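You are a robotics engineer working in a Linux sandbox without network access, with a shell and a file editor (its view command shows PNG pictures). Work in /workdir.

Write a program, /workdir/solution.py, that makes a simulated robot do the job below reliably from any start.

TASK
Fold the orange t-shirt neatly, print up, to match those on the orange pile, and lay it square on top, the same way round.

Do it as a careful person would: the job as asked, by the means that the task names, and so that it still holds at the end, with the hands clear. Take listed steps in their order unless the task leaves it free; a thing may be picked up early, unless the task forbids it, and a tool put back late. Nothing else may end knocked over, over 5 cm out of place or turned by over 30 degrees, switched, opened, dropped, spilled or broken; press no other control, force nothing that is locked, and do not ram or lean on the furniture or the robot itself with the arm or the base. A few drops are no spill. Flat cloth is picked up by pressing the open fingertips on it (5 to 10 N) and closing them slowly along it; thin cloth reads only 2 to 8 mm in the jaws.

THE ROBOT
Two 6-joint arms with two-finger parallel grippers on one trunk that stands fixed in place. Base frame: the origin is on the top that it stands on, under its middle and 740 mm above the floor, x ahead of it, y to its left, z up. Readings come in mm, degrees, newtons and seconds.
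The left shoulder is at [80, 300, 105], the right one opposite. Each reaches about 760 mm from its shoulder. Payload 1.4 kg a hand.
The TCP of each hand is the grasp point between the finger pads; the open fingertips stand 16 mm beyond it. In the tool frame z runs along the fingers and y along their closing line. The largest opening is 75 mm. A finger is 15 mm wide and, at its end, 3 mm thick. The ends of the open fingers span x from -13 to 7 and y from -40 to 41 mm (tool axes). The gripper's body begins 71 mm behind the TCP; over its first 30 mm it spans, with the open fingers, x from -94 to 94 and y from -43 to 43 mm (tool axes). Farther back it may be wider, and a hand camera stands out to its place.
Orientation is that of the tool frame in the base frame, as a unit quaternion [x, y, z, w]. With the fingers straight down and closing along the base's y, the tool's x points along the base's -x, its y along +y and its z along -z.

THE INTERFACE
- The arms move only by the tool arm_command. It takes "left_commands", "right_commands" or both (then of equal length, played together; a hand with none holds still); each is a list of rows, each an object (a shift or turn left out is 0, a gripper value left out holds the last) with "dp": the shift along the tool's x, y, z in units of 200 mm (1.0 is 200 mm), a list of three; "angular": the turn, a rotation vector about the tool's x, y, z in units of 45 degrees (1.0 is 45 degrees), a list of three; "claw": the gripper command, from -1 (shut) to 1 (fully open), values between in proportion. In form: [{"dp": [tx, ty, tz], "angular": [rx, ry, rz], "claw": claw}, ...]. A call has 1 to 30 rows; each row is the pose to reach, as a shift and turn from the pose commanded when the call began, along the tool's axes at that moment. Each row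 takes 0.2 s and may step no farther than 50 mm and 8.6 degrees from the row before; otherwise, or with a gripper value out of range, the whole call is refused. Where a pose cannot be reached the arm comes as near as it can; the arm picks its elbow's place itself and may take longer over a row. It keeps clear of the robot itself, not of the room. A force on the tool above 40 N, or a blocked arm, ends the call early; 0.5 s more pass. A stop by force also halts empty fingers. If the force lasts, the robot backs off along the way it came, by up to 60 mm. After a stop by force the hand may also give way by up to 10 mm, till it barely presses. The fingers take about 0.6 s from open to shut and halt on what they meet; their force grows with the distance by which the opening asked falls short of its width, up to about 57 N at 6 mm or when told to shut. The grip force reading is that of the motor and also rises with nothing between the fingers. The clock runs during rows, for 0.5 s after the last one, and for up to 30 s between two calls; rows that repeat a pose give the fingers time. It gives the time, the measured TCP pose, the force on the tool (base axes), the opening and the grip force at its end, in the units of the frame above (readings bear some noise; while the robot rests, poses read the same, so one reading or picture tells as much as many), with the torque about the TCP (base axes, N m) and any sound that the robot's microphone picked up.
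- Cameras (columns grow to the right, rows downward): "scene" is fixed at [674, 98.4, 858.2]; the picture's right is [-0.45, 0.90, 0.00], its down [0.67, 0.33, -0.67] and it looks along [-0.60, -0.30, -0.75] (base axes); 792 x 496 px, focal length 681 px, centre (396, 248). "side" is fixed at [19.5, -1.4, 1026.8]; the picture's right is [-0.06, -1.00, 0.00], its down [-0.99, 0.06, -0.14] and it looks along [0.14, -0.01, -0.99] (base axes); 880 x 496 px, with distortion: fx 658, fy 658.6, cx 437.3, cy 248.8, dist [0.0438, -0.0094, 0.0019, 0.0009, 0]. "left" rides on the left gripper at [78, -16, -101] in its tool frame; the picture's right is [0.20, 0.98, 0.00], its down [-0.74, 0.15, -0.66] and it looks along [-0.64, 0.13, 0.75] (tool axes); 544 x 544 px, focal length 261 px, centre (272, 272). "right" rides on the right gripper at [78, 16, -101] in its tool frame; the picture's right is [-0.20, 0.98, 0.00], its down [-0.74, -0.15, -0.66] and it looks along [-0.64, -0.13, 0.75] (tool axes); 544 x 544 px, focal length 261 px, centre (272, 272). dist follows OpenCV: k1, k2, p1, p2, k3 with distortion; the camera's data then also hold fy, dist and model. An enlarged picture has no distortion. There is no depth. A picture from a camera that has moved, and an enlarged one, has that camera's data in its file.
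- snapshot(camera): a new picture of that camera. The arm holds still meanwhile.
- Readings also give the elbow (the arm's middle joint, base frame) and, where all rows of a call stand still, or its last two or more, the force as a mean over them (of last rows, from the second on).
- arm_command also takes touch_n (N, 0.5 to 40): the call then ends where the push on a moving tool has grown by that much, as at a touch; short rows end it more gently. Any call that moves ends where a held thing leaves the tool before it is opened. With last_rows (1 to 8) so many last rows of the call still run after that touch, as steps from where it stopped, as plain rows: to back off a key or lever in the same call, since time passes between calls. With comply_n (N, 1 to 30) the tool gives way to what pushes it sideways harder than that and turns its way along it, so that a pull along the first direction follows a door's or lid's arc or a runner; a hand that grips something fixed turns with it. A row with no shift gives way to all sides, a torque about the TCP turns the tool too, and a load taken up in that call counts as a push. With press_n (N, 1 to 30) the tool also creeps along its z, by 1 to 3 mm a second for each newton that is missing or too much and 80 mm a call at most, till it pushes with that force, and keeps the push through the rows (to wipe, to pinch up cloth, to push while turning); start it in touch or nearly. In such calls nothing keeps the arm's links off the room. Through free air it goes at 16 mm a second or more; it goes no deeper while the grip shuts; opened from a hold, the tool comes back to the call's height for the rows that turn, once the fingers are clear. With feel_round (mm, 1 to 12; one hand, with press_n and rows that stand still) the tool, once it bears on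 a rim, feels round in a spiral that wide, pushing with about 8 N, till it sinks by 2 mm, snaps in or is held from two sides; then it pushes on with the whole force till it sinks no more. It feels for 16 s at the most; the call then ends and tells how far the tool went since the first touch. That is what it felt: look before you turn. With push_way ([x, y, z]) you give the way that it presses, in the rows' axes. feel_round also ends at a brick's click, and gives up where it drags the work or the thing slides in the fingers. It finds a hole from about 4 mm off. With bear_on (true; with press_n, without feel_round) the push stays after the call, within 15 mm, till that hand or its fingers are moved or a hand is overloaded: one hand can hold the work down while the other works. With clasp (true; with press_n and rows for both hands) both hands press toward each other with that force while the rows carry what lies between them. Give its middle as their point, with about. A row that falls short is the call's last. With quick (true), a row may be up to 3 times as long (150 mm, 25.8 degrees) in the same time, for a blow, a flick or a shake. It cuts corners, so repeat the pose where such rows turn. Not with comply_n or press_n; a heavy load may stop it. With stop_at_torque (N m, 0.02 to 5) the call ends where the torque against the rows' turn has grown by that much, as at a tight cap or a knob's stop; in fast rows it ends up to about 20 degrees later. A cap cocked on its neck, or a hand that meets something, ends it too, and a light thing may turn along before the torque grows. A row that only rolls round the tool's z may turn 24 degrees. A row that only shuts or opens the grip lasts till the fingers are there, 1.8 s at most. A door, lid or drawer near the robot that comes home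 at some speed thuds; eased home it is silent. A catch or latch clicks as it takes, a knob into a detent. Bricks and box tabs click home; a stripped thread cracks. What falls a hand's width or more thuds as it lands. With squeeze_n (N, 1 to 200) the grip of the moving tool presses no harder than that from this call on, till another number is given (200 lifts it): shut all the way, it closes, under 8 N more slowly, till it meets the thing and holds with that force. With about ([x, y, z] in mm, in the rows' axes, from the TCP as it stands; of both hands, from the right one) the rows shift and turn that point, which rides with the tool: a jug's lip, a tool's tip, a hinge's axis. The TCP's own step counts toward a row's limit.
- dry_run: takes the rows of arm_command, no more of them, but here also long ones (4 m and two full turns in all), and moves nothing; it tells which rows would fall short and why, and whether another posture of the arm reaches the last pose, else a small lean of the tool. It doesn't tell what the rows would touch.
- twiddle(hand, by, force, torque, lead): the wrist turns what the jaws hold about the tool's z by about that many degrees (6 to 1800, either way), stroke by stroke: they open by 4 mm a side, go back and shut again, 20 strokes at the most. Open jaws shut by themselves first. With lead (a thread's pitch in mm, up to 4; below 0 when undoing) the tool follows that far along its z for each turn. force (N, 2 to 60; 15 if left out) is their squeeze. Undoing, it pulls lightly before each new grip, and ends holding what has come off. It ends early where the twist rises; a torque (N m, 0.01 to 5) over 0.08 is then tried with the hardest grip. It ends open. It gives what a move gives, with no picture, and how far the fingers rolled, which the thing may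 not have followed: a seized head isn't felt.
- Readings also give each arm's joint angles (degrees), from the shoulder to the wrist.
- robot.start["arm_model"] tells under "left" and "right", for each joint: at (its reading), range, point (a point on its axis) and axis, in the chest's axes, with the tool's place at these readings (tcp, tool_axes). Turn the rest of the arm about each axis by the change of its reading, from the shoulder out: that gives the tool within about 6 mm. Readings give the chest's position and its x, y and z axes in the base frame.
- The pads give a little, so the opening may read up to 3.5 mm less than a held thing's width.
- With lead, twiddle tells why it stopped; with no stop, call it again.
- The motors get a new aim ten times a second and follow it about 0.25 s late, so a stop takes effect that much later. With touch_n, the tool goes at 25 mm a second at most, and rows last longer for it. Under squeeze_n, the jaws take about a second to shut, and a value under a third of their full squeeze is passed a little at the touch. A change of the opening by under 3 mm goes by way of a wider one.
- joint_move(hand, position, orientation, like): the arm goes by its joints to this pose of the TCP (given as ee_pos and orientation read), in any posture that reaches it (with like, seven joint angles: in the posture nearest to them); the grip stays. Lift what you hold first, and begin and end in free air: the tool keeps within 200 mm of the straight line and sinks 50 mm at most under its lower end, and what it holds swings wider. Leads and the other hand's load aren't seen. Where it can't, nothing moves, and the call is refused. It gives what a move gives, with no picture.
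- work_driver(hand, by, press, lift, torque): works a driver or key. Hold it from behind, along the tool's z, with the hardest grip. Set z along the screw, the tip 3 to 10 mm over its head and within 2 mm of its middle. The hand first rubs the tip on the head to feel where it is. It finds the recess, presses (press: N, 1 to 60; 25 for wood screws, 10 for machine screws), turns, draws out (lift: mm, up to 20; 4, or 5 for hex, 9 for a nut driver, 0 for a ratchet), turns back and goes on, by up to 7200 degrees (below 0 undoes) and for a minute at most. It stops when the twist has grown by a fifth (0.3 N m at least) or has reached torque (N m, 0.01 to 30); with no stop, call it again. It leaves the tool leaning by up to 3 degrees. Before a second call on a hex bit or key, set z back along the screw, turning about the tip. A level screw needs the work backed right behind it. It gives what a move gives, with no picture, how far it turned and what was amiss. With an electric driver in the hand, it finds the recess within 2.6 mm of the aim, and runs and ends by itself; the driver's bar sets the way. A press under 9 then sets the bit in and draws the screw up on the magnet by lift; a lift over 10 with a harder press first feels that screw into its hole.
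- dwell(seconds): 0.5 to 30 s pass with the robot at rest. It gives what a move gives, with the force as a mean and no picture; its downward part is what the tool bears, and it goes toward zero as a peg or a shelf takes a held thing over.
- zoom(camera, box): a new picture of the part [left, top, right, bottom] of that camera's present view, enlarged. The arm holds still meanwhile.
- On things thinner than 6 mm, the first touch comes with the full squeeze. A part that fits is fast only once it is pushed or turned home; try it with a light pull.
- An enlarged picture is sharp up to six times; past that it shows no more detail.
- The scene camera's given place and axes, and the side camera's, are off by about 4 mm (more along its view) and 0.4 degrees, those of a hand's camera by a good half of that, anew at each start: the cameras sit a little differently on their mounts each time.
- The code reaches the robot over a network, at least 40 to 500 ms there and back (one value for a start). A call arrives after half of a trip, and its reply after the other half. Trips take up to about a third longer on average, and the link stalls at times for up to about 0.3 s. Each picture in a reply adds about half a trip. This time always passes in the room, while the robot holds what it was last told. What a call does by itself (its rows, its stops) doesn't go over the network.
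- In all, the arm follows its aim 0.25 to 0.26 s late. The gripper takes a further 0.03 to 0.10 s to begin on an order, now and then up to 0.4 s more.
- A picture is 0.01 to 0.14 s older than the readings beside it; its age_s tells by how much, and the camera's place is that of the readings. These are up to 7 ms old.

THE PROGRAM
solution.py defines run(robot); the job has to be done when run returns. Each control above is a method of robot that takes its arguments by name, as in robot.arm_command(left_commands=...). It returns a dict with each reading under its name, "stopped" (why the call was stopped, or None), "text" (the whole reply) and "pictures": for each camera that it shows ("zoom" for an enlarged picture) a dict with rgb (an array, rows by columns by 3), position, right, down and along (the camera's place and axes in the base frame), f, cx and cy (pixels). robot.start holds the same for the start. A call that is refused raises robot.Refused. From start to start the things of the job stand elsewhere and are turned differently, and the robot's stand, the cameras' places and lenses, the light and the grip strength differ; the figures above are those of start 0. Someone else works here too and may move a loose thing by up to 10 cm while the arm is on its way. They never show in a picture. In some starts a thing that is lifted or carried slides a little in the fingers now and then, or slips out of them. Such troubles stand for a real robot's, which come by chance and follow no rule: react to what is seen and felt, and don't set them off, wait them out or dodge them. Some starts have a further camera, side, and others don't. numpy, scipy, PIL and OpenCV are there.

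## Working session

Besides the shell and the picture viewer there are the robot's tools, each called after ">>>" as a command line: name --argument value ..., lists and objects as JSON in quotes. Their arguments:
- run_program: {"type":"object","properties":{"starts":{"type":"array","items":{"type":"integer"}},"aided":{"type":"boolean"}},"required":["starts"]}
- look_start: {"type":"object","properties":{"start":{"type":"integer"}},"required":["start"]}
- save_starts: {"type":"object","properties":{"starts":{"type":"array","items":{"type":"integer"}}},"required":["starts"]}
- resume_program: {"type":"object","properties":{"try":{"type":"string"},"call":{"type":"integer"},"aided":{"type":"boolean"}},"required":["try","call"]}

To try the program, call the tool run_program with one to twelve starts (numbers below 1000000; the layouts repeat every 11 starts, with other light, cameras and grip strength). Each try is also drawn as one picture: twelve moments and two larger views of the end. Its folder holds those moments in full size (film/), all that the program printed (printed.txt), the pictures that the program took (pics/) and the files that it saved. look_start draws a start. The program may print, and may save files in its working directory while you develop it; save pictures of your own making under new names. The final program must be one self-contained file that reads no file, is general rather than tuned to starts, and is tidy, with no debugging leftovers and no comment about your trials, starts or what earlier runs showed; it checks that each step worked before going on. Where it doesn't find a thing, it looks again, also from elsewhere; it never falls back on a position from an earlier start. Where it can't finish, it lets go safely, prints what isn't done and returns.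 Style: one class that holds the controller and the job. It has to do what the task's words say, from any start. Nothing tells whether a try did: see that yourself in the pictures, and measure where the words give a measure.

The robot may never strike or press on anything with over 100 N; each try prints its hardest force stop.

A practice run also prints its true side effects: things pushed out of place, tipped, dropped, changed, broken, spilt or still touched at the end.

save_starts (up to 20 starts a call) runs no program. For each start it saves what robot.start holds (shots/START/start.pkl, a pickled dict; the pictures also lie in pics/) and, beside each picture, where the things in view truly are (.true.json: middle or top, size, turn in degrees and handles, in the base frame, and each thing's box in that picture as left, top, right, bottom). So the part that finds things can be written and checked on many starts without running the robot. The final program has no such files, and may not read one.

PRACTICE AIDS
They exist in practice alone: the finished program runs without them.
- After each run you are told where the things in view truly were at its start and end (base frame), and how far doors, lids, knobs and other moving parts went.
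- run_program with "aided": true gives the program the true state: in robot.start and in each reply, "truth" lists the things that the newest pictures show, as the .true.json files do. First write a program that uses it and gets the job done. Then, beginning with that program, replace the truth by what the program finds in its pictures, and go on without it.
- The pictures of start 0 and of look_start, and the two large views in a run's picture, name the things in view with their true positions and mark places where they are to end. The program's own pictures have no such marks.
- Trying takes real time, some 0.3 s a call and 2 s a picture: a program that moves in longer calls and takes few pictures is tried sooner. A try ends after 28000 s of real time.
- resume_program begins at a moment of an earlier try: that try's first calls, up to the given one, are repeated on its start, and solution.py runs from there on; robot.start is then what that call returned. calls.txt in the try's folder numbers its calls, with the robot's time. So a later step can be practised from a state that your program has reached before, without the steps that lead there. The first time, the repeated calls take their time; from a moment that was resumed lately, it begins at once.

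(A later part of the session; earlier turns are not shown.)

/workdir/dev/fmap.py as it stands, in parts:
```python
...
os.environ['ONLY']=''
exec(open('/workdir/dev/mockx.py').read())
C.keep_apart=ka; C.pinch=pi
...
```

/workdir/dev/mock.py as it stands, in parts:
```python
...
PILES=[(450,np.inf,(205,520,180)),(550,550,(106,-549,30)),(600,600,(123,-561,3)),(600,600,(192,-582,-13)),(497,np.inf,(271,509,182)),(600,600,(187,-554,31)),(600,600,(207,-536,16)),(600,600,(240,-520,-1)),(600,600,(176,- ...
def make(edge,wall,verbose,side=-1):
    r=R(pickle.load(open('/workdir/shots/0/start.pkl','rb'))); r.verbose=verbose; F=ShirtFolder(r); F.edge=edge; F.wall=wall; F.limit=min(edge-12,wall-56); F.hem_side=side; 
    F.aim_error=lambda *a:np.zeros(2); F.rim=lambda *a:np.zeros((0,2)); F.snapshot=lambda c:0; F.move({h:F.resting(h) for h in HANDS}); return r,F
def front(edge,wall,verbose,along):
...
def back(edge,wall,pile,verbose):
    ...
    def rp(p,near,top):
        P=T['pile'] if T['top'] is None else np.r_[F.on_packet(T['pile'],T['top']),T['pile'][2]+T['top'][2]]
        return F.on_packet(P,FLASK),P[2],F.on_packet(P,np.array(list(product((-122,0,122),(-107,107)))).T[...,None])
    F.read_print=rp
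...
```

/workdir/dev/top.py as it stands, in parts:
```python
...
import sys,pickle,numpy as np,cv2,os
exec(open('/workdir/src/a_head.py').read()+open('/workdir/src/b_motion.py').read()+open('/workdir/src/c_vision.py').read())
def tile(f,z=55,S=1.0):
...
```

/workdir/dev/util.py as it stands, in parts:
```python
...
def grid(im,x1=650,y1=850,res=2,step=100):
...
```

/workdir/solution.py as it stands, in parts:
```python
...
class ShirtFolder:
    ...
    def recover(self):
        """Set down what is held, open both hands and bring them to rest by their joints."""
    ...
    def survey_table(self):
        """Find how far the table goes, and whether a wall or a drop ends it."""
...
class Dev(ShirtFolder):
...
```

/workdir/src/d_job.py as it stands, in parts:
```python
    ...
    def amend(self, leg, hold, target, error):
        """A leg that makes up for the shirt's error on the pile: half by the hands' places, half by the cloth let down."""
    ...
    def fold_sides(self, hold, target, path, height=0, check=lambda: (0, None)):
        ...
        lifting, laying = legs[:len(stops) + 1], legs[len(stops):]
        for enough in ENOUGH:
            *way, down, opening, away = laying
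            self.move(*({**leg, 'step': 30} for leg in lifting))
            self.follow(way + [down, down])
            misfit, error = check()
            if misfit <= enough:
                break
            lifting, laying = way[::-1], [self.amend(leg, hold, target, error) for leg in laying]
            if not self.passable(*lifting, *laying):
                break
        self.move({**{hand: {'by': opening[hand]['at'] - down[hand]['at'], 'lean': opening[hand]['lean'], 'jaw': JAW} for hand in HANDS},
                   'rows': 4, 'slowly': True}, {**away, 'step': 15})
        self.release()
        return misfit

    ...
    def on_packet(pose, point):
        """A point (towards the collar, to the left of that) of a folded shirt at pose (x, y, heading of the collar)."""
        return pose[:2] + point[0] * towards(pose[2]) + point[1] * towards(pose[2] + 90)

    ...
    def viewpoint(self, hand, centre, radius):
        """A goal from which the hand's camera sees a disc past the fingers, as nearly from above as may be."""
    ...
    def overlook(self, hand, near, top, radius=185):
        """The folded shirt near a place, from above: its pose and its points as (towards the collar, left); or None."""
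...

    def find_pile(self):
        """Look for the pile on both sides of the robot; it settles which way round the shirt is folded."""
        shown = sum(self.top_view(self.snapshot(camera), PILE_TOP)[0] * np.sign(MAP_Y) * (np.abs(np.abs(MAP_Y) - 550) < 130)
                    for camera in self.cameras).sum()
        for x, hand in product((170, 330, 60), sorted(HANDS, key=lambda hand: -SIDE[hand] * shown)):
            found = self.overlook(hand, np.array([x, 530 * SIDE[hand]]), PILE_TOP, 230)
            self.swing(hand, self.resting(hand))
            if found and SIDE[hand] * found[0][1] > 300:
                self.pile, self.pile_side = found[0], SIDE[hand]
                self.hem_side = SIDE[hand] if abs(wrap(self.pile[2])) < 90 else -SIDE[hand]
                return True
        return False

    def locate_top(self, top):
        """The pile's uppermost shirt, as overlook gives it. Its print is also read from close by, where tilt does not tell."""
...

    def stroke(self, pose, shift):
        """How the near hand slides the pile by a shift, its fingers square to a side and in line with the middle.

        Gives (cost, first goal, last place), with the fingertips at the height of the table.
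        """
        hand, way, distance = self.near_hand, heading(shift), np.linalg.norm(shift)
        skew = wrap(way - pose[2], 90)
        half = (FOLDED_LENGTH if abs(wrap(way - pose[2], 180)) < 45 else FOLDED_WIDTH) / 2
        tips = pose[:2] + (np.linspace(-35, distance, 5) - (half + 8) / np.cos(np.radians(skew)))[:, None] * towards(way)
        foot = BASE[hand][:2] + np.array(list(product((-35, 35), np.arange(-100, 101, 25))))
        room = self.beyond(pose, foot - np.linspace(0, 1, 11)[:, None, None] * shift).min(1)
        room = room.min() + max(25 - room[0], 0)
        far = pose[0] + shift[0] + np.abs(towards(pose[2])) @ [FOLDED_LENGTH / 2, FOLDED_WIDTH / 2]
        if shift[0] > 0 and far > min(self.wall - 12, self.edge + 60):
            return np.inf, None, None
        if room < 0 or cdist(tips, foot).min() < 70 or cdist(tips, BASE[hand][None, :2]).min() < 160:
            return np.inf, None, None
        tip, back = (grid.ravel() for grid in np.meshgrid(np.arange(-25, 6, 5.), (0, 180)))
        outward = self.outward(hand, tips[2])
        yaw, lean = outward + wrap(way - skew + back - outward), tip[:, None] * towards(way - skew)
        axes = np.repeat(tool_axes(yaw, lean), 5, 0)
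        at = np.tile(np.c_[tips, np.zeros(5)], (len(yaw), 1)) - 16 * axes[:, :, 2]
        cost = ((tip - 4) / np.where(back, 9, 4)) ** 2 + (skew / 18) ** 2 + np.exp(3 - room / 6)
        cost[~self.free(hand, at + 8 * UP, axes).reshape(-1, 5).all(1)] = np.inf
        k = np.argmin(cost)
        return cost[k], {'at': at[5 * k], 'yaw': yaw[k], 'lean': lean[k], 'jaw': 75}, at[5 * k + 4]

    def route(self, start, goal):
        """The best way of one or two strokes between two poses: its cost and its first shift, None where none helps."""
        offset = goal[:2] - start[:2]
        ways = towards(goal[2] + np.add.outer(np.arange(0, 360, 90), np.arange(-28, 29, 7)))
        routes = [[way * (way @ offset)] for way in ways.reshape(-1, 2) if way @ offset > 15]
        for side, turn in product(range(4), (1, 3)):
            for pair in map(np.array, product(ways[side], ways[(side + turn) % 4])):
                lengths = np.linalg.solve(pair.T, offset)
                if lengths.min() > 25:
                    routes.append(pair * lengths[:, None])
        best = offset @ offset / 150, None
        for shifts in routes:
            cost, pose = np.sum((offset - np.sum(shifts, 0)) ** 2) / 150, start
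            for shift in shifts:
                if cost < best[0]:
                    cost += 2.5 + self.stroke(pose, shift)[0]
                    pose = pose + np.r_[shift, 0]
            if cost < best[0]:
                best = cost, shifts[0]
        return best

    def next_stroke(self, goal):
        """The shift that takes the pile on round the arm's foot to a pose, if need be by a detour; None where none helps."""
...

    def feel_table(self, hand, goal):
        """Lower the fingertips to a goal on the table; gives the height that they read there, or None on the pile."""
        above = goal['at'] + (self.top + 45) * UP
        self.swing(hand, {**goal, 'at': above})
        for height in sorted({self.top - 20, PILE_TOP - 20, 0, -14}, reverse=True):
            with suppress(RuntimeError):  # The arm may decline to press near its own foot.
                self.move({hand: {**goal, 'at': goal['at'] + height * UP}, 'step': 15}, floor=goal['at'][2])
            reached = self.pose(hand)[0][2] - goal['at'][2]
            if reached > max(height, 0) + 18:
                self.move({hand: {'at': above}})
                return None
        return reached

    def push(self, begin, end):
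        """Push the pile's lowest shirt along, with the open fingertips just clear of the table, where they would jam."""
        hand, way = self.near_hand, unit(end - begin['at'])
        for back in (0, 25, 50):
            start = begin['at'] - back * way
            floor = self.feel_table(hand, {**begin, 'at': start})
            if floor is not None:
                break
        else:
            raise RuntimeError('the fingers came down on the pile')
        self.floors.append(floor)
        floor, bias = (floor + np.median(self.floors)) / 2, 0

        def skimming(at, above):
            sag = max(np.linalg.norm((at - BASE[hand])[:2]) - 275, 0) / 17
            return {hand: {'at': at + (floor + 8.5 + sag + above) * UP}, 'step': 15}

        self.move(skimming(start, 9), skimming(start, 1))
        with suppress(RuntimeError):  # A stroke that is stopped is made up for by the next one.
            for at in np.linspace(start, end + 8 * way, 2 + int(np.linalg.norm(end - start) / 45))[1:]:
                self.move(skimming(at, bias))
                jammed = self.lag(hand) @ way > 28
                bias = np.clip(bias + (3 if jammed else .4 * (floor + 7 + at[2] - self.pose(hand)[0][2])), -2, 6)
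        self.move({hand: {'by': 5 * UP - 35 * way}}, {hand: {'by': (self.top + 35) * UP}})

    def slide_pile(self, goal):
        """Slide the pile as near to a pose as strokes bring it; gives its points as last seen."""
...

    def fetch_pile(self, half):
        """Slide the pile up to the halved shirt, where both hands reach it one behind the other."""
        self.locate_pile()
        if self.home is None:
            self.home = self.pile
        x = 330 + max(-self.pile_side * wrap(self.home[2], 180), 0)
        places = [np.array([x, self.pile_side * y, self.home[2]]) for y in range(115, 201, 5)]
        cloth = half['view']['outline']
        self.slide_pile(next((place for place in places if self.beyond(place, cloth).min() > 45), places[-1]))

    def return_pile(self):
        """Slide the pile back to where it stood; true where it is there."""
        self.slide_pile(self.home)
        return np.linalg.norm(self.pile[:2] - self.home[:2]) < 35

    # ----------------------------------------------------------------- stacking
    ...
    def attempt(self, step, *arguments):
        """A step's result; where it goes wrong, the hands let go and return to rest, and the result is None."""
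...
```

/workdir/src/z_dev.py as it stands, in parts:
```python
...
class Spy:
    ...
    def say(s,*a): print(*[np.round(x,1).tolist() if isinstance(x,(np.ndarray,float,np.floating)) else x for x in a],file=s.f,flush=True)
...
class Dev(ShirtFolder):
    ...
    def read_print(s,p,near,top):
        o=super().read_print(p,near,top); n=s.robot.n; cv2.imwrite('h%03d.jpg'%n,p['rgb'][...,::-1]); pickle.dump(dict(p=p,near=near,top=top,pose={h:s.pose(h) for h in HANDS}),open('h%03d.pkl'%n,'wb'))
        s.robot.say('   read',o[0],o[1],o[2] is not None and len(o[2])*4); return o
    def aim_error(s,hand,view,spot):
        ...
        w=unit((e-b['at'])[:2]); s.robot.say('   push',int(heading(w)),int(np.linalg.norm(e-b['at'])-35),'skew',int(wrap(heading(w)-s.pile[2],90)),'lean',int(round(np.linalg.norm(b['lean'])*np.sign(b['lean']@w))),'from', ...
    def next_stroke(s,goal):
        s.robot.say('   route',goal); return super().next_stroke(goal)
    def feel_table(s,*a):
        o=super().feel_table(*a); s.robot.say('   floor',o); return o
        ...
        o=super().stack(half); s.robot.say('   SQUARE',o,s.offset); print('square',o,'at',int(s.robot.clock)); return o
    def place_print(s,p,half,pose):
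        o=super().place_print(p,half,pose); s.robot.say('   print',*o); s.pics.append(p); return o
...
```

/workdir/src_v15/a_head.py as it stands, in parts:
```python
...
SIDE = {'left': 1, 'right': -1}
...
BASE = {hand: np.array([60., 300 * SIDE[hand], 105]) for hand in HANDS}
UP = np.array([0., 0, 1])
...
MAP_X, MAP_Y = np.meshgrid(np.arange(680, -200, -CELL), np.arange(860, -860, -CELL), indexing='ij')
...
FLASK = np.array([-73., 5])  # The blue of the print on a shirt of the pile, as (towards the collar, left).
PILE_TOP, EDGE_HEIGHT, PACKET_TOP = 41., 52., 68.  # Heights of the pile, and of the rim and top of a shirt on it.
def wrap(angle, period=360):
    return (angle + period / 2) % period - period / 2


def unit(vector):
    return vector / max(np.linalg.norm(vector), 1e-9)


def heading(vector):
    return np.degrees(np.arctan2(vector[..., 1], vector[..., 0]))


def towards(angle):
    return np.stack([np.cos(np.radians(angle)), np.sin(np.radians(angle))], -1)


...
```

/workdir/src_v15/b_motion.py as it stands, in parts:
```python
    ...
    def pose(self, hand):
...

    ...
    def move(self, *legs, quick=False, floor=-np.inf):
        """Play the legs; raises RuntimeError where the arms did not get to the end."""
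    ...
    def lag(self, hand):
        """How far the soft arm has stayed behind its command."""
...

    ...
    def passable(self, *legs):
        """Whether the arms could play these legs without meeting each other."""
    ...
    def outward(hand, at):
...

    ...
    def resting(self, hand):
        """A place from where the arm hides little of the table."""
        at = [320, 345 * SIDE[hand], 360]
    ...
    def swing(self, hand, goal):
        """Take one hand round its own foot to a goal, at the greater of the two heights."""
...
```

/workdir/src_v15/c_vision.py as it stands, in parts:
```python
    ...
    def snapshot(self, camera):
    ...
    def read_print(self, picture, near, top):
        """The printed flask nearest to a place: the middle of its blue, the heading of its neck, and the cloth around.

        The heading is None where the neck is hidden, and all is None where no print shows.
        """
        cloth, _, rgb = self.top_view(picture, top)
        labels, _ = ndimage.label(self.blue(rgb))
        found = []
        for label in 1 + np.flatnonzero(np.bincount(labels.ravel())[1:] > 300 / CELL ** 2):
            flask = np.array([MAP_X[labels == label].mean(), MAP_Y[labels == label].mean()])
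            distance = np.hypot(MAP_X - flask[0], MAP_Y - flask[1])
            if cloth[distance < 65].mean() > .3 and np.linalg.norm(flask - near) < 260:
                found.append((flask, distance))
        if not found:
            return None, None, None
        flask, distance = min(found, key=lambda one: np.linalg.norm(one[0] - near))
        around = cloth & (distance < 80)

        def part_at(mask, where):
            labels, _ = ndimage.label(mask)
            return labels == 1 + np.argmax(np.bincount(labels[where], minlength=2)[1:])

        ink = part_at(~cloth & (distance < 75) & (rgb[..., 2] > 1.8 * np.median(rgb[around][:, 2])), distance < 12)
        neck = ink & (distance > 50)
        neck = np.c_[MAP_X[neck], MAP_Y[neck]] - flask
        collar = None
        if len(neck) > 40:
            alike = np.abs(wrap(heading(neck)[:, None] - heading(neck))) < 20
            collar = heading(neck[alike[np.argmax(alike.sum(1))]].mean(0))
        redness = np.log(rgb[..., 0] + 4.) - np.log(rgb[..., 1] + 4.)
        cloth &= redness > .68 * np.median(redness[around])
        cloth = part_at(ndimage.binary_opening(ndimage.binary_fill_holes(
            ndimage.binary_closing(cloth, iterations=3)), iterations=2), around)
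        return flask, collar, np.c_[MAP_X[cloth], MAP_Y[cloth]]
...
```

View /workdir/v/m.jpg

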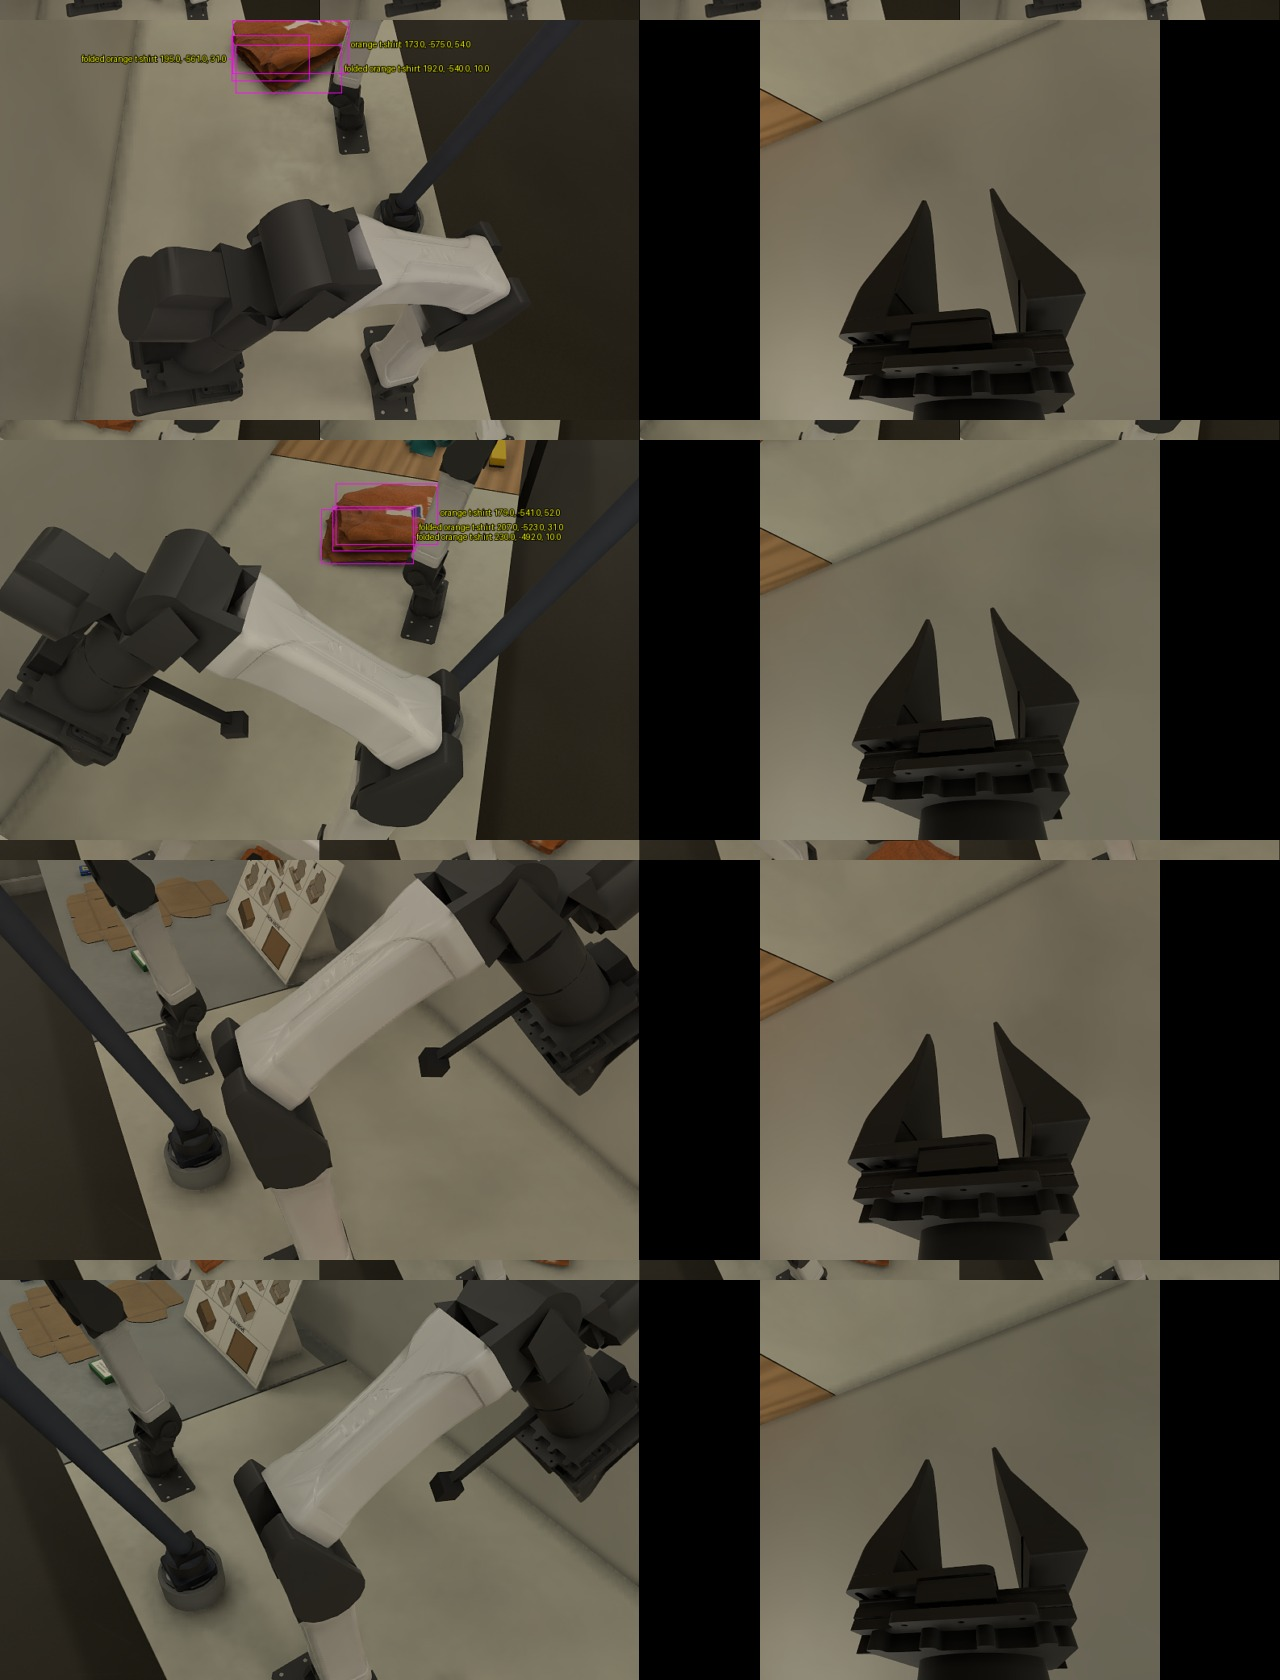

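```bash
cd /workdir; grep -A14 "push 175 199" runs/040_start79/log.txt | cut -c1-260 | head -16; grep -iE "force|stopped" runs/040_start84/log.txt | cut -c1-330; sed -n '/NOTE hold.*77, -1/,/SQUARE/p' runs/040_start86/log.txt | cut -c1-230 | head -30; grep -n "read_print\|overlook\|locate_top\|locate_pile\|slide_pile\|next_stroke" src/[a-d]*.py | cut -c1-150
```

```text
   push 175 199 skew -6 lean -20 from [330.6, -569.3, 2.2]
#260 feel_table/swing 9 t=479/2480 r[478, -579, 139] F[-8, 6, -3] w75.0 
#261 feel_table/feel_table 5 t=481/2481 r[486, -585, 74] F[-9, 6, -2] w75.0 
#262 feel_table/feel_table 2 t=482/2482 r[487, -586, 58] F[1, -1, 2] w75.0 
#263 feel_table/feel_table 3 t=484/2483 r[492, -588, 128] F[0, 0, -2] w75.0 
   floor None
#264 feel_table/swing 2 t=485/2483 r[509, -584, 130] F[-2, 0, -1] w75.0 
#265 feel_table/feel_table 5 t=487/2485 r[512, -586, 77] F[-7, 4, -2] w75.0 
#266 feel_table/feel_table 2 t=488/2486 r[513, -586, 60] F[0, 0, 2] w75.0 
#267 feel_table/feel_table 3 t=490/2486 r[516, -587, 123] F[-1, 0, -2] w75.0 
   floor None
#268 feel_table/swing 2 t=491/2487 r[533, -585, 130] F[5, -5, 3] w75.0 
#269 feel_table/feel_table 5 t=493/2488 r[536, -586, 83] F[1, -1, 2] w75.0 
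#270 feel_table/feel_table 2 t=494/2489 r[541, -588, 118] F[0, 0, -3] w75.0 
   floor None
#159 feel_table/feel_table 1 t=304/1191 r[143, -118, 25] F[-1, 0, 7] w74.8 ['stopped in row 1 (right hand): the force on the tool passed its limit at 44 N (the readings are from after the stop); the commanded pose is now the measured one']
   NOTE hold {'left': (77, -1, [1, -4]), 'right': (-102, -1, [3, -7])}
#224 stack/fold_sides 30 t=505/2892 l[408, 49, 429] F[1, 0, 3] w4.2 r[265, -69, 429] F[0, 1, 3] w4.2 
#225 stack/fold_sides 11 t=508/2913 l[419, -142, 417] F[-7, 7, -7] w4.0 r[250, -112, 423] F[2, 1, 6] w4.0 
#226 fold_sides/follow 1 t=509/2921 l[424, -144, 434] F[2, -2, 6] w4.0 r[255, -108, 434] F[0, 0, -6] w4.0 
#227 fold_sides/follow 2 t=511/2929 l[426, -150, 365] F[4, -5, 4] w4.0 r[257, -109, 393] F[5, -1, 3] w4.0 
#228 fold_sides/follow 4 t=512/2940 l[399, -209, 348] F[-5, 8, -5] w4.0 r[228, -178, 352] F[1, 1, 2] w4.0 
#229 fold_sides/follow 4 t=514/2951 l[383, -272, 297] F[-6, 10, -6] w4.0 r[213, -236, 300] F[1, 1, 3] w4.0 
#230 fold_sides/follow 3 t=516/2961 l[375, -301, 260] F[0, -1, 3] w4.0 r[202, -257, 249] F[0, -3, 2] w4.0 
#231 fold_sides/follow 4 t=518/2973 l[388, -256, 166] F[2, -6, 0] w4.0 r[219, -208, 202] F[3, -1, 2] w4.0 
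#232 fold_sides/follow 4 t=520/2986 l[414, -191, 149] F[3, -6, -1] w4.0 r[239, -148, 158] F[2, -1, 3] w4.0 
#233 fold_sides/follow 3 t=521/2997 l[424, -146, 112] F[0, 0, 2] w4.0 r[248, -108, 107] F[1, 0, 2] w3.8 
#234 fold_sides/follow 3 t=523/3008 l[434, -135, 79] F[-4, 3, 1] w4.0 r[258, -91, 76] F[0, 1, 3] w3.8 
#235 fold_sides/follow 1 t=524/3015 l[434, -136, 76] F[-6, 5, 1] w4.0 r[257, -92, 73] F[1, 2, 2] w3.8 
   print [22.0, 26.0, 4.5] 0.3
   print [0.0, 0.0, 0.0] 0.0
   creases 45.0
   NOTE lie 45.0 [22.0, 26.0, 4.5] [336.8, -198.8, -16.9]
#238 stack/fold_sides 7 t=530/3057 l[459, -98, 100] F[-8, 5, 0] w45.6 r[261, -52, 91] F[-1, -4, -2] w45.1 
#239 fold_sides/release 5 t=532/3060 l[451, -94, 145] F[-6, 3, -3] w45.6 r[263, -51, 144] F[-1, -2, -3] w45.1 
#241 release/travel 14 t=536/3063 l[318, 352, 364] F[0, 0, 1] w45.6 r[321, -339, 354] F[-1, 0, -5] w45.1 
#242 overlook/swing 9 t=539/3065 r[223, -284, 220] F[0, -1, 2] w75.0 
   read [283.5, -170.3] -19.8 40492
#244 locate_top/swing 6 t=542/3067 r[311, -159, 131] F[1, 0, 1] w75.0 
   read [295.7, -169.1] -19.6 36572
#246 stack/swing 10 t=546/3071 r[322, -343, 357] F[-2, 0, -7] w44.9 
   print [24.0, 28.0, 8.5] 0.6
   print [28.0, 24.0, 4.5] 0.5
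   creases 26.0
   NOTE lie 28.0 [22.0, 25.0, 10.6] [336.8, -198.8, -16.9] [26.6, 24.2, -2.7]
   SQUARE False [33.7, 15.8, -2.7]
src/c_vision.py:262:    def read_print(self, picture, near, top):
src/d_job.py:345:    def overlook(self, hand, near, top, radius=185):
src/d_job.py:349:        flask, collar, points = self.read_print(picture, near, top)
src/d_job.py:360:            found = self.overlook(hand, np.array([x, 530 * SIDE[hand]]), PILE_TOP, 230)
src/d_job.py:368:    def locate_top(self, top):
src/d_job.py:369:        """The pile's uppermost shirt, as overlook gives it. Its print is also read from close by, where tilt does not tell."""
src/d_job.py:372:            found = self.overlook(hand, near + [aside, 0], top, radius) or found
src/d_job.py:381:        close = self.read_print(self.snapshot(hand), flask, top)[0]
src/d_job.py:386:    def locate_pile(self):
src/d_job.py:388:        seen, points = self.locate_top(self.top)
src/d_job.py:441:    def next_stroke(self, goal):
src/d_job.py:492:    def slide_pile(self, goal):
src/d_job.py:494:        points = self.locate_pile() if self.unsure else None
src/d_job.py:496:            shift = self.next_stroke(goal)
src/d_job.py:504:            points = self.locate_pile()
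src/d_job.py:511:        self.locate_pile()
src/d_job.py:517:        self.slide_pile(next((place for place in places if self.beyond(place, cloth).min() > 45), places[-1]))
src/d_job.py:521:        self.slide_pile(self.home)
src/d_job.py:564:        flask, collar, _ = self.read_print(picture, near, PILE_TOP)
src/d_job.py:577:        seen, _ = self.locate_top(PACKET_TOP)
```

```bash
cd /workdir; cat > /tmp/e3.py <<'EOF'
A='/workdir/src/a_head.py'; V='/workdir/src/c_vision.py'; J='/workdir/src/d_job.py'; Z='/workdir/src/z_dev.py'
def rep(f,a,b):
    s=open(f).read(); assert s.count(a)==1,(s.count(a),a); open(f,'w').write(s.replace(a,b))
def btw(f,a,b,new):
    s=open(f).read(); i=s.index(a); j=s.index(b,i); open(f,'w').write(s[:i]+new+s[j:])
# the pile's outline is not used
rep(V,'''the middle of its blue, the heading of its neck, and the cloth around.

        The heading is None where the neck is hidden, and all is None where no print shows.
''','''the middle of its blue and the heading of its neck.

        The heading is None where the neck is hidden, and both are None where no print shows.
''')
btw(V,"            return None, None, None\n","    def place_print(",'''            return None, None
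        flask, distance = min(found, key=lambda one: np.linalg.norm(one[0] - near))
        shade = np.median(rgb[cloth & (distance < 80)][:, 2])
        inks, _ = ndimage.label(~cloth & (distance < 75) & (rgb[..., 2] > 1.8 * shade))
        neck = (inks == 1 + np.argmax(np.bincount(inks[distance < 12], minlength=2)[1:])) & (distance > 50)
        neck = np.c_[MAP_X[neck], MAP_Y[neck]] - flask
        if len(neck) <= 40:
            return flask, None
        alike = np.abs(wrap(heading(neck)[:, None] - heading(neck))) < 20
        return flask, heading(neck[alike[np.argmax(alike.sum(1))]].mean(0))

''')
btw(J,"    def overlook(","    def find_pile(",'''    def overlook(self, hand, near, top, radius=185):
        """The pose of the folded shirt near a place, as a hand sees it from above; or None."""
        self.swing(hand, self.viewpoint(hand, near, radius))
        flask, collar = self.read_print(self.snapshot(hand), near, top)
        return None if collar is None else np.r_[self.on_packet(np.r_[flask, collar], -FLASK), collar]

''')
rep(J,'''            if found and SIDE[hand] * found[0][1] > 300:
                self.pile, self.pile_side = found[0], SIDE[hand]''','''            if found is not None and SIDE[hand] * found[1] > 300:
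                self.pile, self.pile_side = found, SIDE[hand]''')
btw(J,"    def locate_top(","    def stroke(",'''    def locate_top(self, top):
        """The pose of the pile's uppermost shirt. Its print is also read from close by, where tilt does not tell."""
        hand, near, found = self.near_hand, self.pile[:2], None
        for radius, aside in ((185, 0), (215, 0), (250, 60), (250, -60)):
            seen = self.overlook(hand, near + [aside, 0], top, radius)
            if seen is not None:
                found, missed_by, near = seen, np.linalg.norm(seen[:2] - near), seen[:2].copy()
                if missed_by < 45:
                    break
        if found is None:
            raise RuntimeError('the print on the pile does not show')
        flask = self.on_packet(found, FLASK)
        yaw = self.outward(hand, flask)
        self.swing(hand, {'at': np.r_[flask + 30 * towards(yaw), top + 60], 'yaw': yaw, 'lean': 0, 'jaw': 75})
        close = self.read_print(self.snapshot(hand), flask, top)[0]
        if close is not None and np.linalg.norm(close - flask) < 55:
            found[:2] += close - flask
        return found

    def locate_pile(self):
        """Update the pile's pose by the print that lies uppermost."""
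        seen = self.locate_top(self.top)
        collar = self.pile[2] + wrap(seen[2] - self.offset[2] - self.pile[2])
        self.pile, self.unsure = np.r_[self.on_packet(np.r_[seen[:2], collar], -self.offset), collar], False

''')
rep(J,"flask, collar, _ = self.read_print(picture, near, PILE_TOP)","flask, collar = self.read_print(picture, near, PILE_TOP)")
rep(J,"seen, _ = self.locate_top(PACKET_TOP)","seen = self.locate_top(PACKET_TOP)")
# strokes
rep(J,"        tip, back = (grid.ravel() for grid in np.meshgrid(np.arange(-25, 6, 5.), (0, 180)))\n",
"        leading = 9 if self.top > PILE_TOP else 4  # The fingertips lead, so as to spare a shirt on top.\n        tip, back = (grid.ravel() for grid in np.meshgrid(np.arange(-25, leading + 2, 5.), (0, 180)))\n")
rep(J,"cost = ((tip - 4) / np.where(back, 9, 4)) ** 2","cost = ((tip - leading) / np.where(back, 8 + leading / 4, 4)) ** 2")
rep(J,"ways = towards(goal[2] + np.add.outer(np.arange(0, 360, 90), np.arange(-28, 29, 7)))","ways = towards(start[2] + np.add.outer(np.arange(0, 360, 90), np.arange(-28, 29, 7)))")
btw(J,"    def next_stroke(","    def feel_table(",'''    def next_stroke(self, start, goal):
        """The shift that takes the pile on round the arm's foot to a pose; None where none helps.

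        A pile that is hemmed in, or that lies askew, is taken by a detour.
        """
        staying, shift = self.route(start, goal)
        staying += (max(abs(self.pile[2] - goal[2]) - 10, 0) / 2.5) ** 2
        if shift is None and staying > 12:
            ways = sorted(towards(start[2] + np.add.outer(np.arange(0, 360, 90), (-20, 0, 20)).ravel()),
                          key=lambda way: way @ (start - goal)[:2])
            for detour in (length * way for length, way in product((60, 110, 30), ways)):
                cost = 2.5 + self.stroke(start, detour)[0]
                if cost < 16 and cost + self.route(start + np.r_[detour, 0], goal)[0] < min(staying - 3, 60):
                    return detour
        return shift

''')
btw(J,"        for height in sorted({self.top - 20","            reached = self.pose(hand)",'''        high = max(-self.lag(hand)[2], 0)
        press = min(np.sum((goal['at'] - BASE[hand])[:2] ** 2) / 6000, 14)  # The arm is stiffer near its foot.
        for height in sorted({self.top - 20, PILE_TOP - 20, 0, -press}, reverse=True):
            with suppress(RuntimeError):  # The arm may decline to press so near itself.
                self.move({hand: {**goal, 'at': goal['at'] + (height - high) * UP}, 'step': 15}, floor=goal['at'][2])
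''')
rep(J,"        floor, bias = (floor + np.median(self.floors)) / 2, 0\n",
"        trailing = min(begin['lean'] @ way[:2], 0)  # Trailing fingertips do not jam.\n        floor, bias = (floor + np.median(self.floors)) / 2 + trailing / 4, 0\n")
rep(J,"self.pose(hand)[0][2])), -2, 6)","self.pose(hand)[0][2])), -7, 6)")
btw(J,"    def slide_pile(","    def fetch_pile(",'''    def slide_pile(self, goal):
        """Slide the pile as near to a pose as strokes bring it; each stroke also turns it some way towards its heading.

        Trailing fingers push the upper shirts ahead. The pile then goes a little too far, and is squared up from there.
        """
        if self.unsure:
            self.locate_pile()
        ahead = np.zeros(3)
        for _ in range(14):
            start = self.pile + [0, 0, np.clip(goal[2] - self.pile[2], -14, 14)]
            shift = self.next_stroke(start, goal + ahead)
            if shift is None and ahead.any():
                side = start[2] + 90 * np.round((heading(-ahead) - start[2]) / 90)
                shift, ahead = 24 * towards(side), np.zeros(3)
            if shift is None:
                break
            cost, begin, end = self.stroke(start, shift)
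            if begin is None or not np.isfinite(cost):
                continue
            if self.top > PILE_TOP and begin['lean'] @ unit(shift) < -7:
                ahead = np.r_[-20 * unit(begin['lean']), 0]
            left = shift * (1 - 1 / np.ceil(np.linalg.norm(shift) / (235 if cost < 5 else 130)))  # A long way is checked midway.
            self.unsure = True
            self.push(begin, end - np.r_[left, 0])
            self.pile = start + np.r_[shift - left, 0]
            self.locate_pile()
        self.swing(self.near_hand, self.resting(self.near_hand))

''')
rep(J,"            if begin is None or not np.isfinite(cost):\n","            if np.isinf(cost):\n")
rep(J,"        return np.linalg.norm(self.pile[:2] - self.home[:2]) < 35\n","        return np.linalg.norm(self.pile[:2] - self.home[:2]) < 35 and abs(self.pile[2] - self.home[2]) < 25\n")
rep(J,'''            lifting, laying = way[::-1], [self.amend(leg, hold, target, error) for leg in laying]
            if not self.passable(*lifting, *laying):
                break
''','''            lifting = way[::-1]
            amended = [[self.amend(leg, hold, target, share * error) for leg in laying] for share in (1, .5, 0)]
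            laying = next((legs for legs in amended if self.passable(*lifting, *legs)), None)
            if not laying:
                break
''')
rep(Z,",o[2] is not None and len(o[2])*4)",")")
rep(Z,"    def next_stroke(s,goal):\n        s.robot.say('   route',goal); return super().next_stroke(goal)\n","")
rep('/workdir/dev/mockx.py',",P[2],F.on_packet(P,np.array(list(product((-122,0,122),(-107,107)))).T[...,None])",",P[2]")
EOF
python3 /tmp/e3.py; cat > /tmp/rt.py <<'EOF'
import time
exec(open('/workdir/dev/mock.py').read().split("def front(")[0])
np.set_printoptions(precision=0,suppress=True,legacy='1.25')
rng=np.random.default_rng(int(sys.argv[1])); noise=float(sys.argv[2])
for i in map(int,sys.argv[3:]):
    edge,wall,home=PILES[i]; wall=542 if i==1 else wall; edge=min(edge,wall)
    for rep in range(int(os.environ.get('N',1))):
        r,F=make(edge,wall,False); F.pile_side=np.sign(home[1]); home=np.array(home,float)+noise*rng.normal(0,[6,10,1.5]); F.pile=home.copy(); F.home=home; T=home.copy(); o=[]
        def push(b,e):
            global T
            w=unit((e-b['at'])[:2]); d=np.linalg.norm(e-b['at'])-35; sq=wrap(b['yaw']-T[2],90); sk=wrap(heading(w)-b['yaw'],90)
            o.append('%d:%d/s%d/l%d'%(heading(w),d,sk,round(np.linalg.norm(b['lean'])*np.sign(b['lean']@w))))
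            T=T+np.r_[(d+noise*rng.normal(0,9))*towards(heading(w)-noise*(sk*rng.uniform(0,.6)+rng.normal(0,2))),sq*min(d/80,1)+noise*rng.normal(0,4+abs(sk)/7)]
        def loc(): F.pile=T+noise*rng.normal(0,[5,5,1.5]); F.unsure=False
        F.push=push; F.locate_pile=loc; F.swing=lambda *a:0
        F.fetch_pile({'view':{'outline':np.array([[x,-F.pile_side*20] for x in range(184,458,10)],float)}}); print(i,'fetch',len(o),T,*(o if not noise else [])); o=[]
        F.top=PACKET_TOP; ok=any(F.return_pile() for _ in range(3)); print('   back',ok,T-home,len(o),*o)
EOF
python3 /tmp/rt.py 0 0 0 1 2 3 4 5 6 7 8 9 10
```

```text
Traceback (most recent call last):
  File "/tmp/rt.py", line 16, in <module>
    F.fetch_pile({'view':{'outline':np.array([[x,-F.pile_side*20] for x in range(184,458,10)],float)}}); print(i,'fetch',len(o),T,*(o if not noise else [])); o=[]
    ~~~~~~~~~~~~^^^^^^^^^^^^^^^^^^^^^^^^^^^^^^^^^^^^^^^^^^^^^^^^^^^^^^^^^^^^^^^^^^^^^^^^^^^^^^^^^^^^^^^
  File "<string>", line 1357, in fetch_pile
  File "<string>", line 1331, in slide_pile
  File "<string>", line 1269, in next_stroke
  File "<string>", line 1258, in route
  File "<string>", line 1220, in stroke
  File "<string>", line 1133, in near_hand
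TypeError: tuple indices must be integers or slices, not numpy.bool
```

```bash
cd /workdir; sed -i 's/F.pile_side=np.sign(home\[1\])/F.pile_side=int(np.sign(home[1]))/' /tmp/rt.py; (N=3 python3 /tmp/rt.py 1 1 0 1 2 5 6 8 9 10 > /tmp/o2 2>&1 & python3 /tmp/rt.py 0 0 0 1 2 3 4 5 6 7 8 9 10; wait); cat /tmp/o2
```

```text
0 fetch 3 [330. 135. 180.] 0:77/s0/l5 -82:193/s7/l5 -82:193/s7/l5
   back True [0. 0. 0.] 3 104:198/s14/l5 104:198/s14/l10 180:29/s0/l10
1 fetch 3 [ 360. -195.   30.] 29:150/s0/l5 29:150/s0/l5 92:203/s-27/l5
   back True [3. 2. 0.] 6 120:110/s0/l-25 -87:212/s-27/l5 -121:100/s28/l-10 -88:32/s-28/l10 -143:215/s7/l-5 30:23/s0/l10
2 fetch 3 [ 333. -140.    3.] 10:185/s7/l5 86:194/s-7/l0 86:194/s-7/l5
   back True [0. 0. 0.] 3 -100:210/s-13/l5 -100:210/s-14/l10 -177:129/s0/l5
3 fetch 2 [ 341. -174.  -13.] 70:217/s-7/l5 70:217/s-7/l5
   back True [0. 0. 0.] 2 -109:217/s-7/l5 -109:217/s-7/l10
4 fetch 2 [329. 140. 182.] -81:186/s7/l5 -81:186/s7/l5
   back True [-0. -0. -0.] 2 99:186/s7/l5 99:186/s7/l10
5 fetch 3 [ 361. -200.   31.] 45:152/s13/l5 37:144/s7/l5 107:164/s-14/l0
   back True [3. 2. 0.] 6 -58:37/s0/l10 -120:125/s28/l-10 -66:26/s-7/l10 -127:127/s21/l0 -127:127/s21/l10 31:24/s0/l10
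6 fetch 3 [ 346. -170.   16.] 23:162/s7/l5 92:151/s-14/l0 91:151/s-14/l5
   back True [0. 0. 0.] 3 -102:177/s-28/l10 -95:167/s-21/l10 -164:90/s0/l-5
7 fetch 2 [ 318. -138.   -1.] 74:195/s-14/l5 82:195/s-7/l5
   back True [-0.  0.  0.] 2 -98:194/s-7/l10 -105:195/s-14/l10
8 fetch 3 [ 347. -175.   17.] 16:193/s0/l5 92:136/s-14/l5 93:136/s-14/l5
   back True [-0.  0.  0.] 3 -100:150/s-27/l10 -100:150/s-28/l10 -163:118/s0/l-5
9 fetch 3 [ 330. -180.  -20.] -12:73/s7/l5 70:214/s0/l5 70:214/s0/l5
   back True [-0.  0.  0.] 3 -110:214/s0/l5 -109:214/s0/l10 167:73/s7/l5
10 fetch 3 [ 360. -195.   30.] 36:143/s6/l5 36:143/s6/l5 106:175/s-14/l0
   back True [ 7. -1. -0.] 4 -87:161/s-28/l10 -136:129/s13/l-20 -136:148/s14/l10 30:23/s0/l10
0 fetch 4 [340. 140. 194.]
   back True [-6. -3. -4.] 3 106:205/s13/l0 97:188/s7/l10 173:43/s-6/l10
0 fetch 3 [327. 122. 180.]
   back True [3. 3. 1.] 3 97:203/s6/l5 104:234/s13/l10 -179:66/s0/l0
0 fetch 3 [333. 144. 175.]
   back True [-12.  -2.   2.] 3 98:198/s7/l5 105:217/s14/l10 174:72/s-7/l0
1 fetch 3 [ 337. -196.   15.]
   back True [-12.  14.  -5.] 5 -90:181/s-27/l10 -123:104/s28/l-20 -151:112/s0/l-15 -144:110/s7/l10 28:23/s0/l10
1 fetch 5 [ 343. -187.   25.]
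   back True [18.  3. 11.] 7 -91:189/s-28/l10 -91:183/s-28/l10 116:80/s0/l-25 123:78/s7/l-10 -132:110/s21/l-10 -146:155/s7/l10 26:24/s0/l10
1 fetch 5 [ 356. -214.   31.]
   back True [ 1.  3. -5.] 8 -90:180/s-27/l10 -90:179/s-27/l10 103:68/s-14/l-25 124:65/s6/l-25 -131:89/s21/l-25 131:40/s13/l0 -145:206/s6/l-5 27:23/s0/l10
2 fetch 3 [ 330. -136.    1.]
   back True [ 4. 15.  7.] 3 -101:215/s-13/l5 -101:193/s-13/l10 -170:149/s7/l0
2 fetch 4 [ 342. -142.    8.]
   back True [19. -4. 11.] 5 -98:205/s-14/l5 -102:203/s-21/l10 -174:100/s0/l-20 178:119/s-7/l5 5:24/s0/l10
2 fetch 3 [ 329. -146.   12.]
   back True [ -5. -13.  -4.] 3 -97:204/s-14/l10 -104:198/s-21/l10 -166:155/s7/l-5
5 fetch 7 [ 380. -210.   36.]
   back True [-2.  6.  2.] 6 -80:82/s-20/l10 -128:109/s20/l-20 -73:46/s-14/l10 -135:231/s14/l-5 30:24/s0/l10 30:21/s0/l10
5 fetch 3 [ 357. -195.   31.]
   back True [-8. 10. -4.] 8 -88:163/s-28/l10 112:72/s-6/l-10 -122:117/s28/l-15 -129:89/s21/l0 -129:165/s21/l10 29:23/s0/l10 -129:25/s21/l10 15:25/s-13/l10
5 fetch 4 [ 375. -188.   37.]
   back True [ 1.  4. -6.] 7 -86:155/s-28/l10 93:88/s-28/l5 -127:119/s21/l-25 -72:40/s-14/l10 -131:118/s21/l0 -127:118/s21/l10 31:24/s0/l10
6 fetch 3 [ 336. -163.    5.]
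   back True [8. 6. 2.] 4 -101:187/s-28/l10 -101:140/s-28/l10 -177:100/s-14/l-15 16:24/s0/l10
6 fetch 3 [ 351. -159.   22.]
   back True [ 5. -8.  3.] 4 -102:177/s-28/l10 -102:164/s-28/l10 -164:122/s0/l-20 15:24/s0/l10
6 fetch 3 [ 341. -178.   23.]
   back True [ 5. -5. -4.] 5 -101:166/s-28/l10 -101:152/s-28/l10 -156:69/s6/l-20 -156:77/s7/l5 16:23/s0/l10
8 fetch 3 [ 358. -172.   16.]
   back True [ -3. -10.  -5.] 5 -100:148/s-27/l10 -100:144/s-27/l10 -155:101/s7/l-25 -169:116/s-7/l0 17:24/s0/l10
8 fetch 3 [ 346. -177.   15.]
   back True [ 8. -0. -1.] 6 -99:155/s-27/l10 -92:103/s-21/l10 129:29/s20/l-15 -140:118/s21/l-25 -165:132/s-7/l-5 18:24/s0/l10
8 fetch 4 [ 340. -161.   12.]
   back True [-19.  -8.  -5.] 5 -100:164/s-28/l10 -97:135/s-28/l10 -148:80/s14/l-10 -148:119/s14/l10 17:24/s0/l10
9 fetch 4 [ 349. -184.  -23.]
   back True [-3. -2. -1.] 3 -111:226/s0/l5 -111:220/s0/l10 165:92/s7/l-5
9 fetch 3 [ 335. -187.   -9.]
   back True [-13.  10. -14.] 3 -109:222/s0/l10 -109:210/s0/l10 -178:77/s20/l10
9 fetch 3 [ 330. -184.  -22.]
   back True [  8. -10.  -5.] 4 -102:215/s6/l10 -109:221/s0/l10 174:124/s14/l-5 -19:21/s0/l10
10 fetch 4 [ 360. -188.   17.]
   back True [ 3. 16.  5.] 6 -87:185/s-28/l10 -122:99/s27/l-25 113:42/s-6/l0 -128:129/s21/l-5 -142:126/s6/l10 30:24/s0/l10
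10 fetch 3 [ 367. -203.   35.]
   back True [11.  9.  3.] 5 -87:179/s-28/l10 106:66/s-14/l0 -128:99/s21/l-15 -135:183/s13/l10 30:24/s0/l10
10 fetch 3 [ 347. -197.   24.]
   back True [-5. 19. -6.] 4 -90:194/s-28/l10 -145:113/s6/l-20 -138:138/s14/l10 27:23/s0/l10
```

```bash
cd /workdir; cat > /tmp/e4.py <<'EOF'
J='/workdir/src/d_job.py'
def btw(f,a,b,new):
    s=open(f).read(); i=s.index(a); j=s.index(b,i); open(f,'w').write(s[:i]+new+s[j:])
btw(J,"        staying, shift = self.route(start, goal)\n","    def feel_table(",'''        best, shift = self.route(start, goal)
        if shift is None:
            best += (max(abs(self.pile[2] - goal[2]) - 10, 0) / 2.5) ** 2
        if best > (12 if shift is None else 22):
            best -= 3
            ways = towards(start[2] + np.add.outer(np.arange(0, 360, 90), (-26, 0, 26)).ravel())
            for detour in (length * way for length, way in product((45, 100, 160), ways)):
                cost = 2.5 + self.stroke(start, detour)[0]
                if cost < best:
                    cost += self.route(start + np.r_[detour, 0], goal)[0]
                if cost < best:
                    best, shift = cost, detour
        return shift

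''')
EOF
python3 /tmp/e4.py; time (N=5 python3 /tmp/rt.py 2 1 1 5 > /tmp/o2 2>&1 & N=3 python3 /tmp/rt.py 2 1 10 8 2; python3 /tmp/rt.py 0 0 1 5 10; wait); cat /tmp/o2
cat > src/z_push.py <<'EOF'

def job(s):
    s.recover(); s.survey_table(); s.find_pile()
    s.fetch_pile({'view':{'outline':np.array([[x,-s.pile_side*20] for x in range(184,458,10)],float)}})
    print('fetched',np.int_(s.pile),int(s.robot.clock)); s.robot.say('   SQUARE'); s.top=PILE_TOP+.5
    ok=any(s.attempt(s.return_pile) for _ in range(3)); print('back',ok,np.int_(s.pile-s.home),int(s.robot.clock))
Dev.job=job
EOF
cat src/{a_head,b_motion,c_vision,d_job,z_dev,z_push}.py > solution.py; python3 /tmp/smoke.py 2>&1 | tail -11 | head -4
```

```text
10 fetch 4 [ 341. -200.   36.]
   back True [ 3.  9. -8.] 6 -88:223/s-28/l10 126:45/s6/l-5 -136:116/s14/l-10 -129:155/s20/l10 15:23/s-13/l10 29:23/s0/l10
10 fetch 3 [ 350. -202.   25.]
   back True [ -4.  -7. -10.] 4 -88:190/s-28/l10 -136:210/s14/l-10 29:24/s0/l10 -157:28/s-7/l10
10 fetch 3 [ 333. -204.   29.]
   back True [ -4.  -7. -11.] 5 -89:222/s-28/l10 118:55/s0/l-5 -130:223/s21/l-10 28:24/s0/l10 -158:22/s-7/l10
8 fetch 3 [ 349. -174.   13.]
   back True [ 4. -6.  5.] 5 -98:141/s-28/l10 -100:119/s-27/l10 -153:91/s7/l-20 -160:94/s0/l10 19:24/s0/l10
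8 fetch 2 [ 325. -196.   19.]
   back True [ 12. -12.  -4.] 5 137:45/s26/l10 -158:45/s0/l-5 -89:125/s-21/l10 -89:134/s-21/l10 -137:108/s20/l10
8 fetch 2 [ 328. -199.   30.]
   back True [  7. -17.  -0.] 8 137:45/s26/l10 111:45/s0/l10 -96:111/s-28/l10 -96:110/s-28/l10 -94:99/s-25/l10 -158:127/s0/l-5 28:22/s6/l10 -165:24/s-6/l10
2 fetch 3 [ 338. -154.    5.]
   back True [ 5. 12. -3.] 3 -100:202/s-14/l10 -107:213/s-21/l10 176:130/s-6/l-5
2 fetch 5 [ 336. -139.    7.]
   back True [ 8. -5. -5.] 3 -98:205/s-14/l5 -105:220/s-21/l10 -174:106/s0/l5
2 fetch 3 [ 319. -148.    1.]
   back True [ 0. -0.  3.] 3 -102:209/s-14/l10 -102:196/s-14/l10 -178:148/s0/l-5
1 fetch 3 [ 360. -195.   30.] 29:150/s0/l5 29:150/s0/l5 92:203/s-27/l5
   back True [ 3.  2. -0.] 7 120:79/s0/l-25 -123:100/s26/l-10 -87:122/s-27/l10 -87:122/s-27/l10 -149:106/s0/l-15 -149:106/s0/l10 30:23/s0/l10
5 fetch 3 [ 361. -200.   31.] 45:152/s13/l5 37:144/s7/l5 107:164/s-14/l0
   back True [3. 2. 0.] 6 -58:37/s0/l10 -120:125/s28/l-10 -66:26/s-7/l10 -127:127/s21/l0 -127:127/s21/l10 31:24/s0/l10
10 fetch 3 [ 360. -195.   30.] 36:143/s6/l5 36:143/s6/l5 106:175/s-14/l0
   back True [ 7. -1. -0.] 4 -87:161/s-28/l10 -136:129/s13/l-20 -136:148/s14/l10 30:23/s0/l10
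1 fetch 5 [ 354. -194.   39.]
   back False [284. 250.  -4.] 1 -86:99/s-26/l10
1 fetch 4 [ 360. -197.   50.]
   back True [ 4. -9.  8.] 5 -116:115/s28/l-20 -87:139/s-27/l10 -149:86/s0/l-25 -149:167/s0/l0 30:24/s0/l10
1 fetch 3 [ 382. -190.   25.]
   back True [ -2. -12.   9.] 8 122:79/s0/l-10 -83:160/s-25/l10 -121:79/s26/l-25 -83:159/s-25/l10 122:100/s0/l-10 -147:111/s0/l-20 -147:142/s0/l10 32:24/s0/l10
1 fetch 4 [ 386. -223.   27.]
   back True [14. -9.  0.] 12 121:80/s0/l-20 -84:159/s-26/l10 95:44/s-26/l10 -122:80/s26/l-25 -84:159/s-26/l10 -84:99/s-26/l10 114:66/s-7/l-20 121:99/s0/l-15 -122:45/s26/l-5 -148:106/s0/l-15 -148:139/s0/l10 31:24/s0/l10
1 fetch 3 [ 385. -215.   48.]
   back False [319. 277.  -8.] 5 98:45/s-25/l-10 124:79/s0/l-15 -81:159/s-26/l10 98:45/s-25/l-10 -84:44/s-26/l10
5 fetch 3 [ 374. -178.   32.]
   back True [  3. -20.   5.] 8 -59:43/s0/l10 -87:94/s-28/l10 106:85/s-14/l-5 -121:99/s28/l-15 -87:135/s-28/l10 -135:220/s14/l-5 51:33/s21/l10 30:24/s0/l10
5 fetch 3 [ 375. -195.   33.]
   back True [-1. 31.  2.] 5 -80:95/s-21/l10 -128:115/s20/l-25 -128:126/s20/l5 -128:133/s20/l10 30:24/s0/l10
5 fetch 4 [ 366. -192.   24.]
   back True [-11.   3.   2.] 6 -85:141/s-28/l10 122:40/s0/l-5 -119:117/s28/l-10 -57:46/s0/l10 -133:220/s14/l0 32:23/s0/l10
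5 fetch 3 [ 346. -203.   33.]
   back True [-0. 10.  3.] 5 -86:111/s-28/l10 -127:104/s21/l-15 -79:55/s-21/l10 -141:214/s6/l-10 31:23/s0/l10
5 fetch 3 [ 366. -190.   31.]
   back True [ -9.  17. -12.] 8 -87:134/s-28/l10 113:80/s-6/l0 -87:74/s-28/l10 -129:94/s28/l-15 -66:48/s-7/l10 -135:207/s13/l0 16:41/s-13/l10 30:23/s0/l10
lie 10 [0 1 0]
(np.float64(9.666666666666666), array([ 0.62671901,  1.39160912, -0.36177814]))
True
   JOINT MOVE
real	0m31.003s
user	0m53.940s
sys	0m0.261s
```

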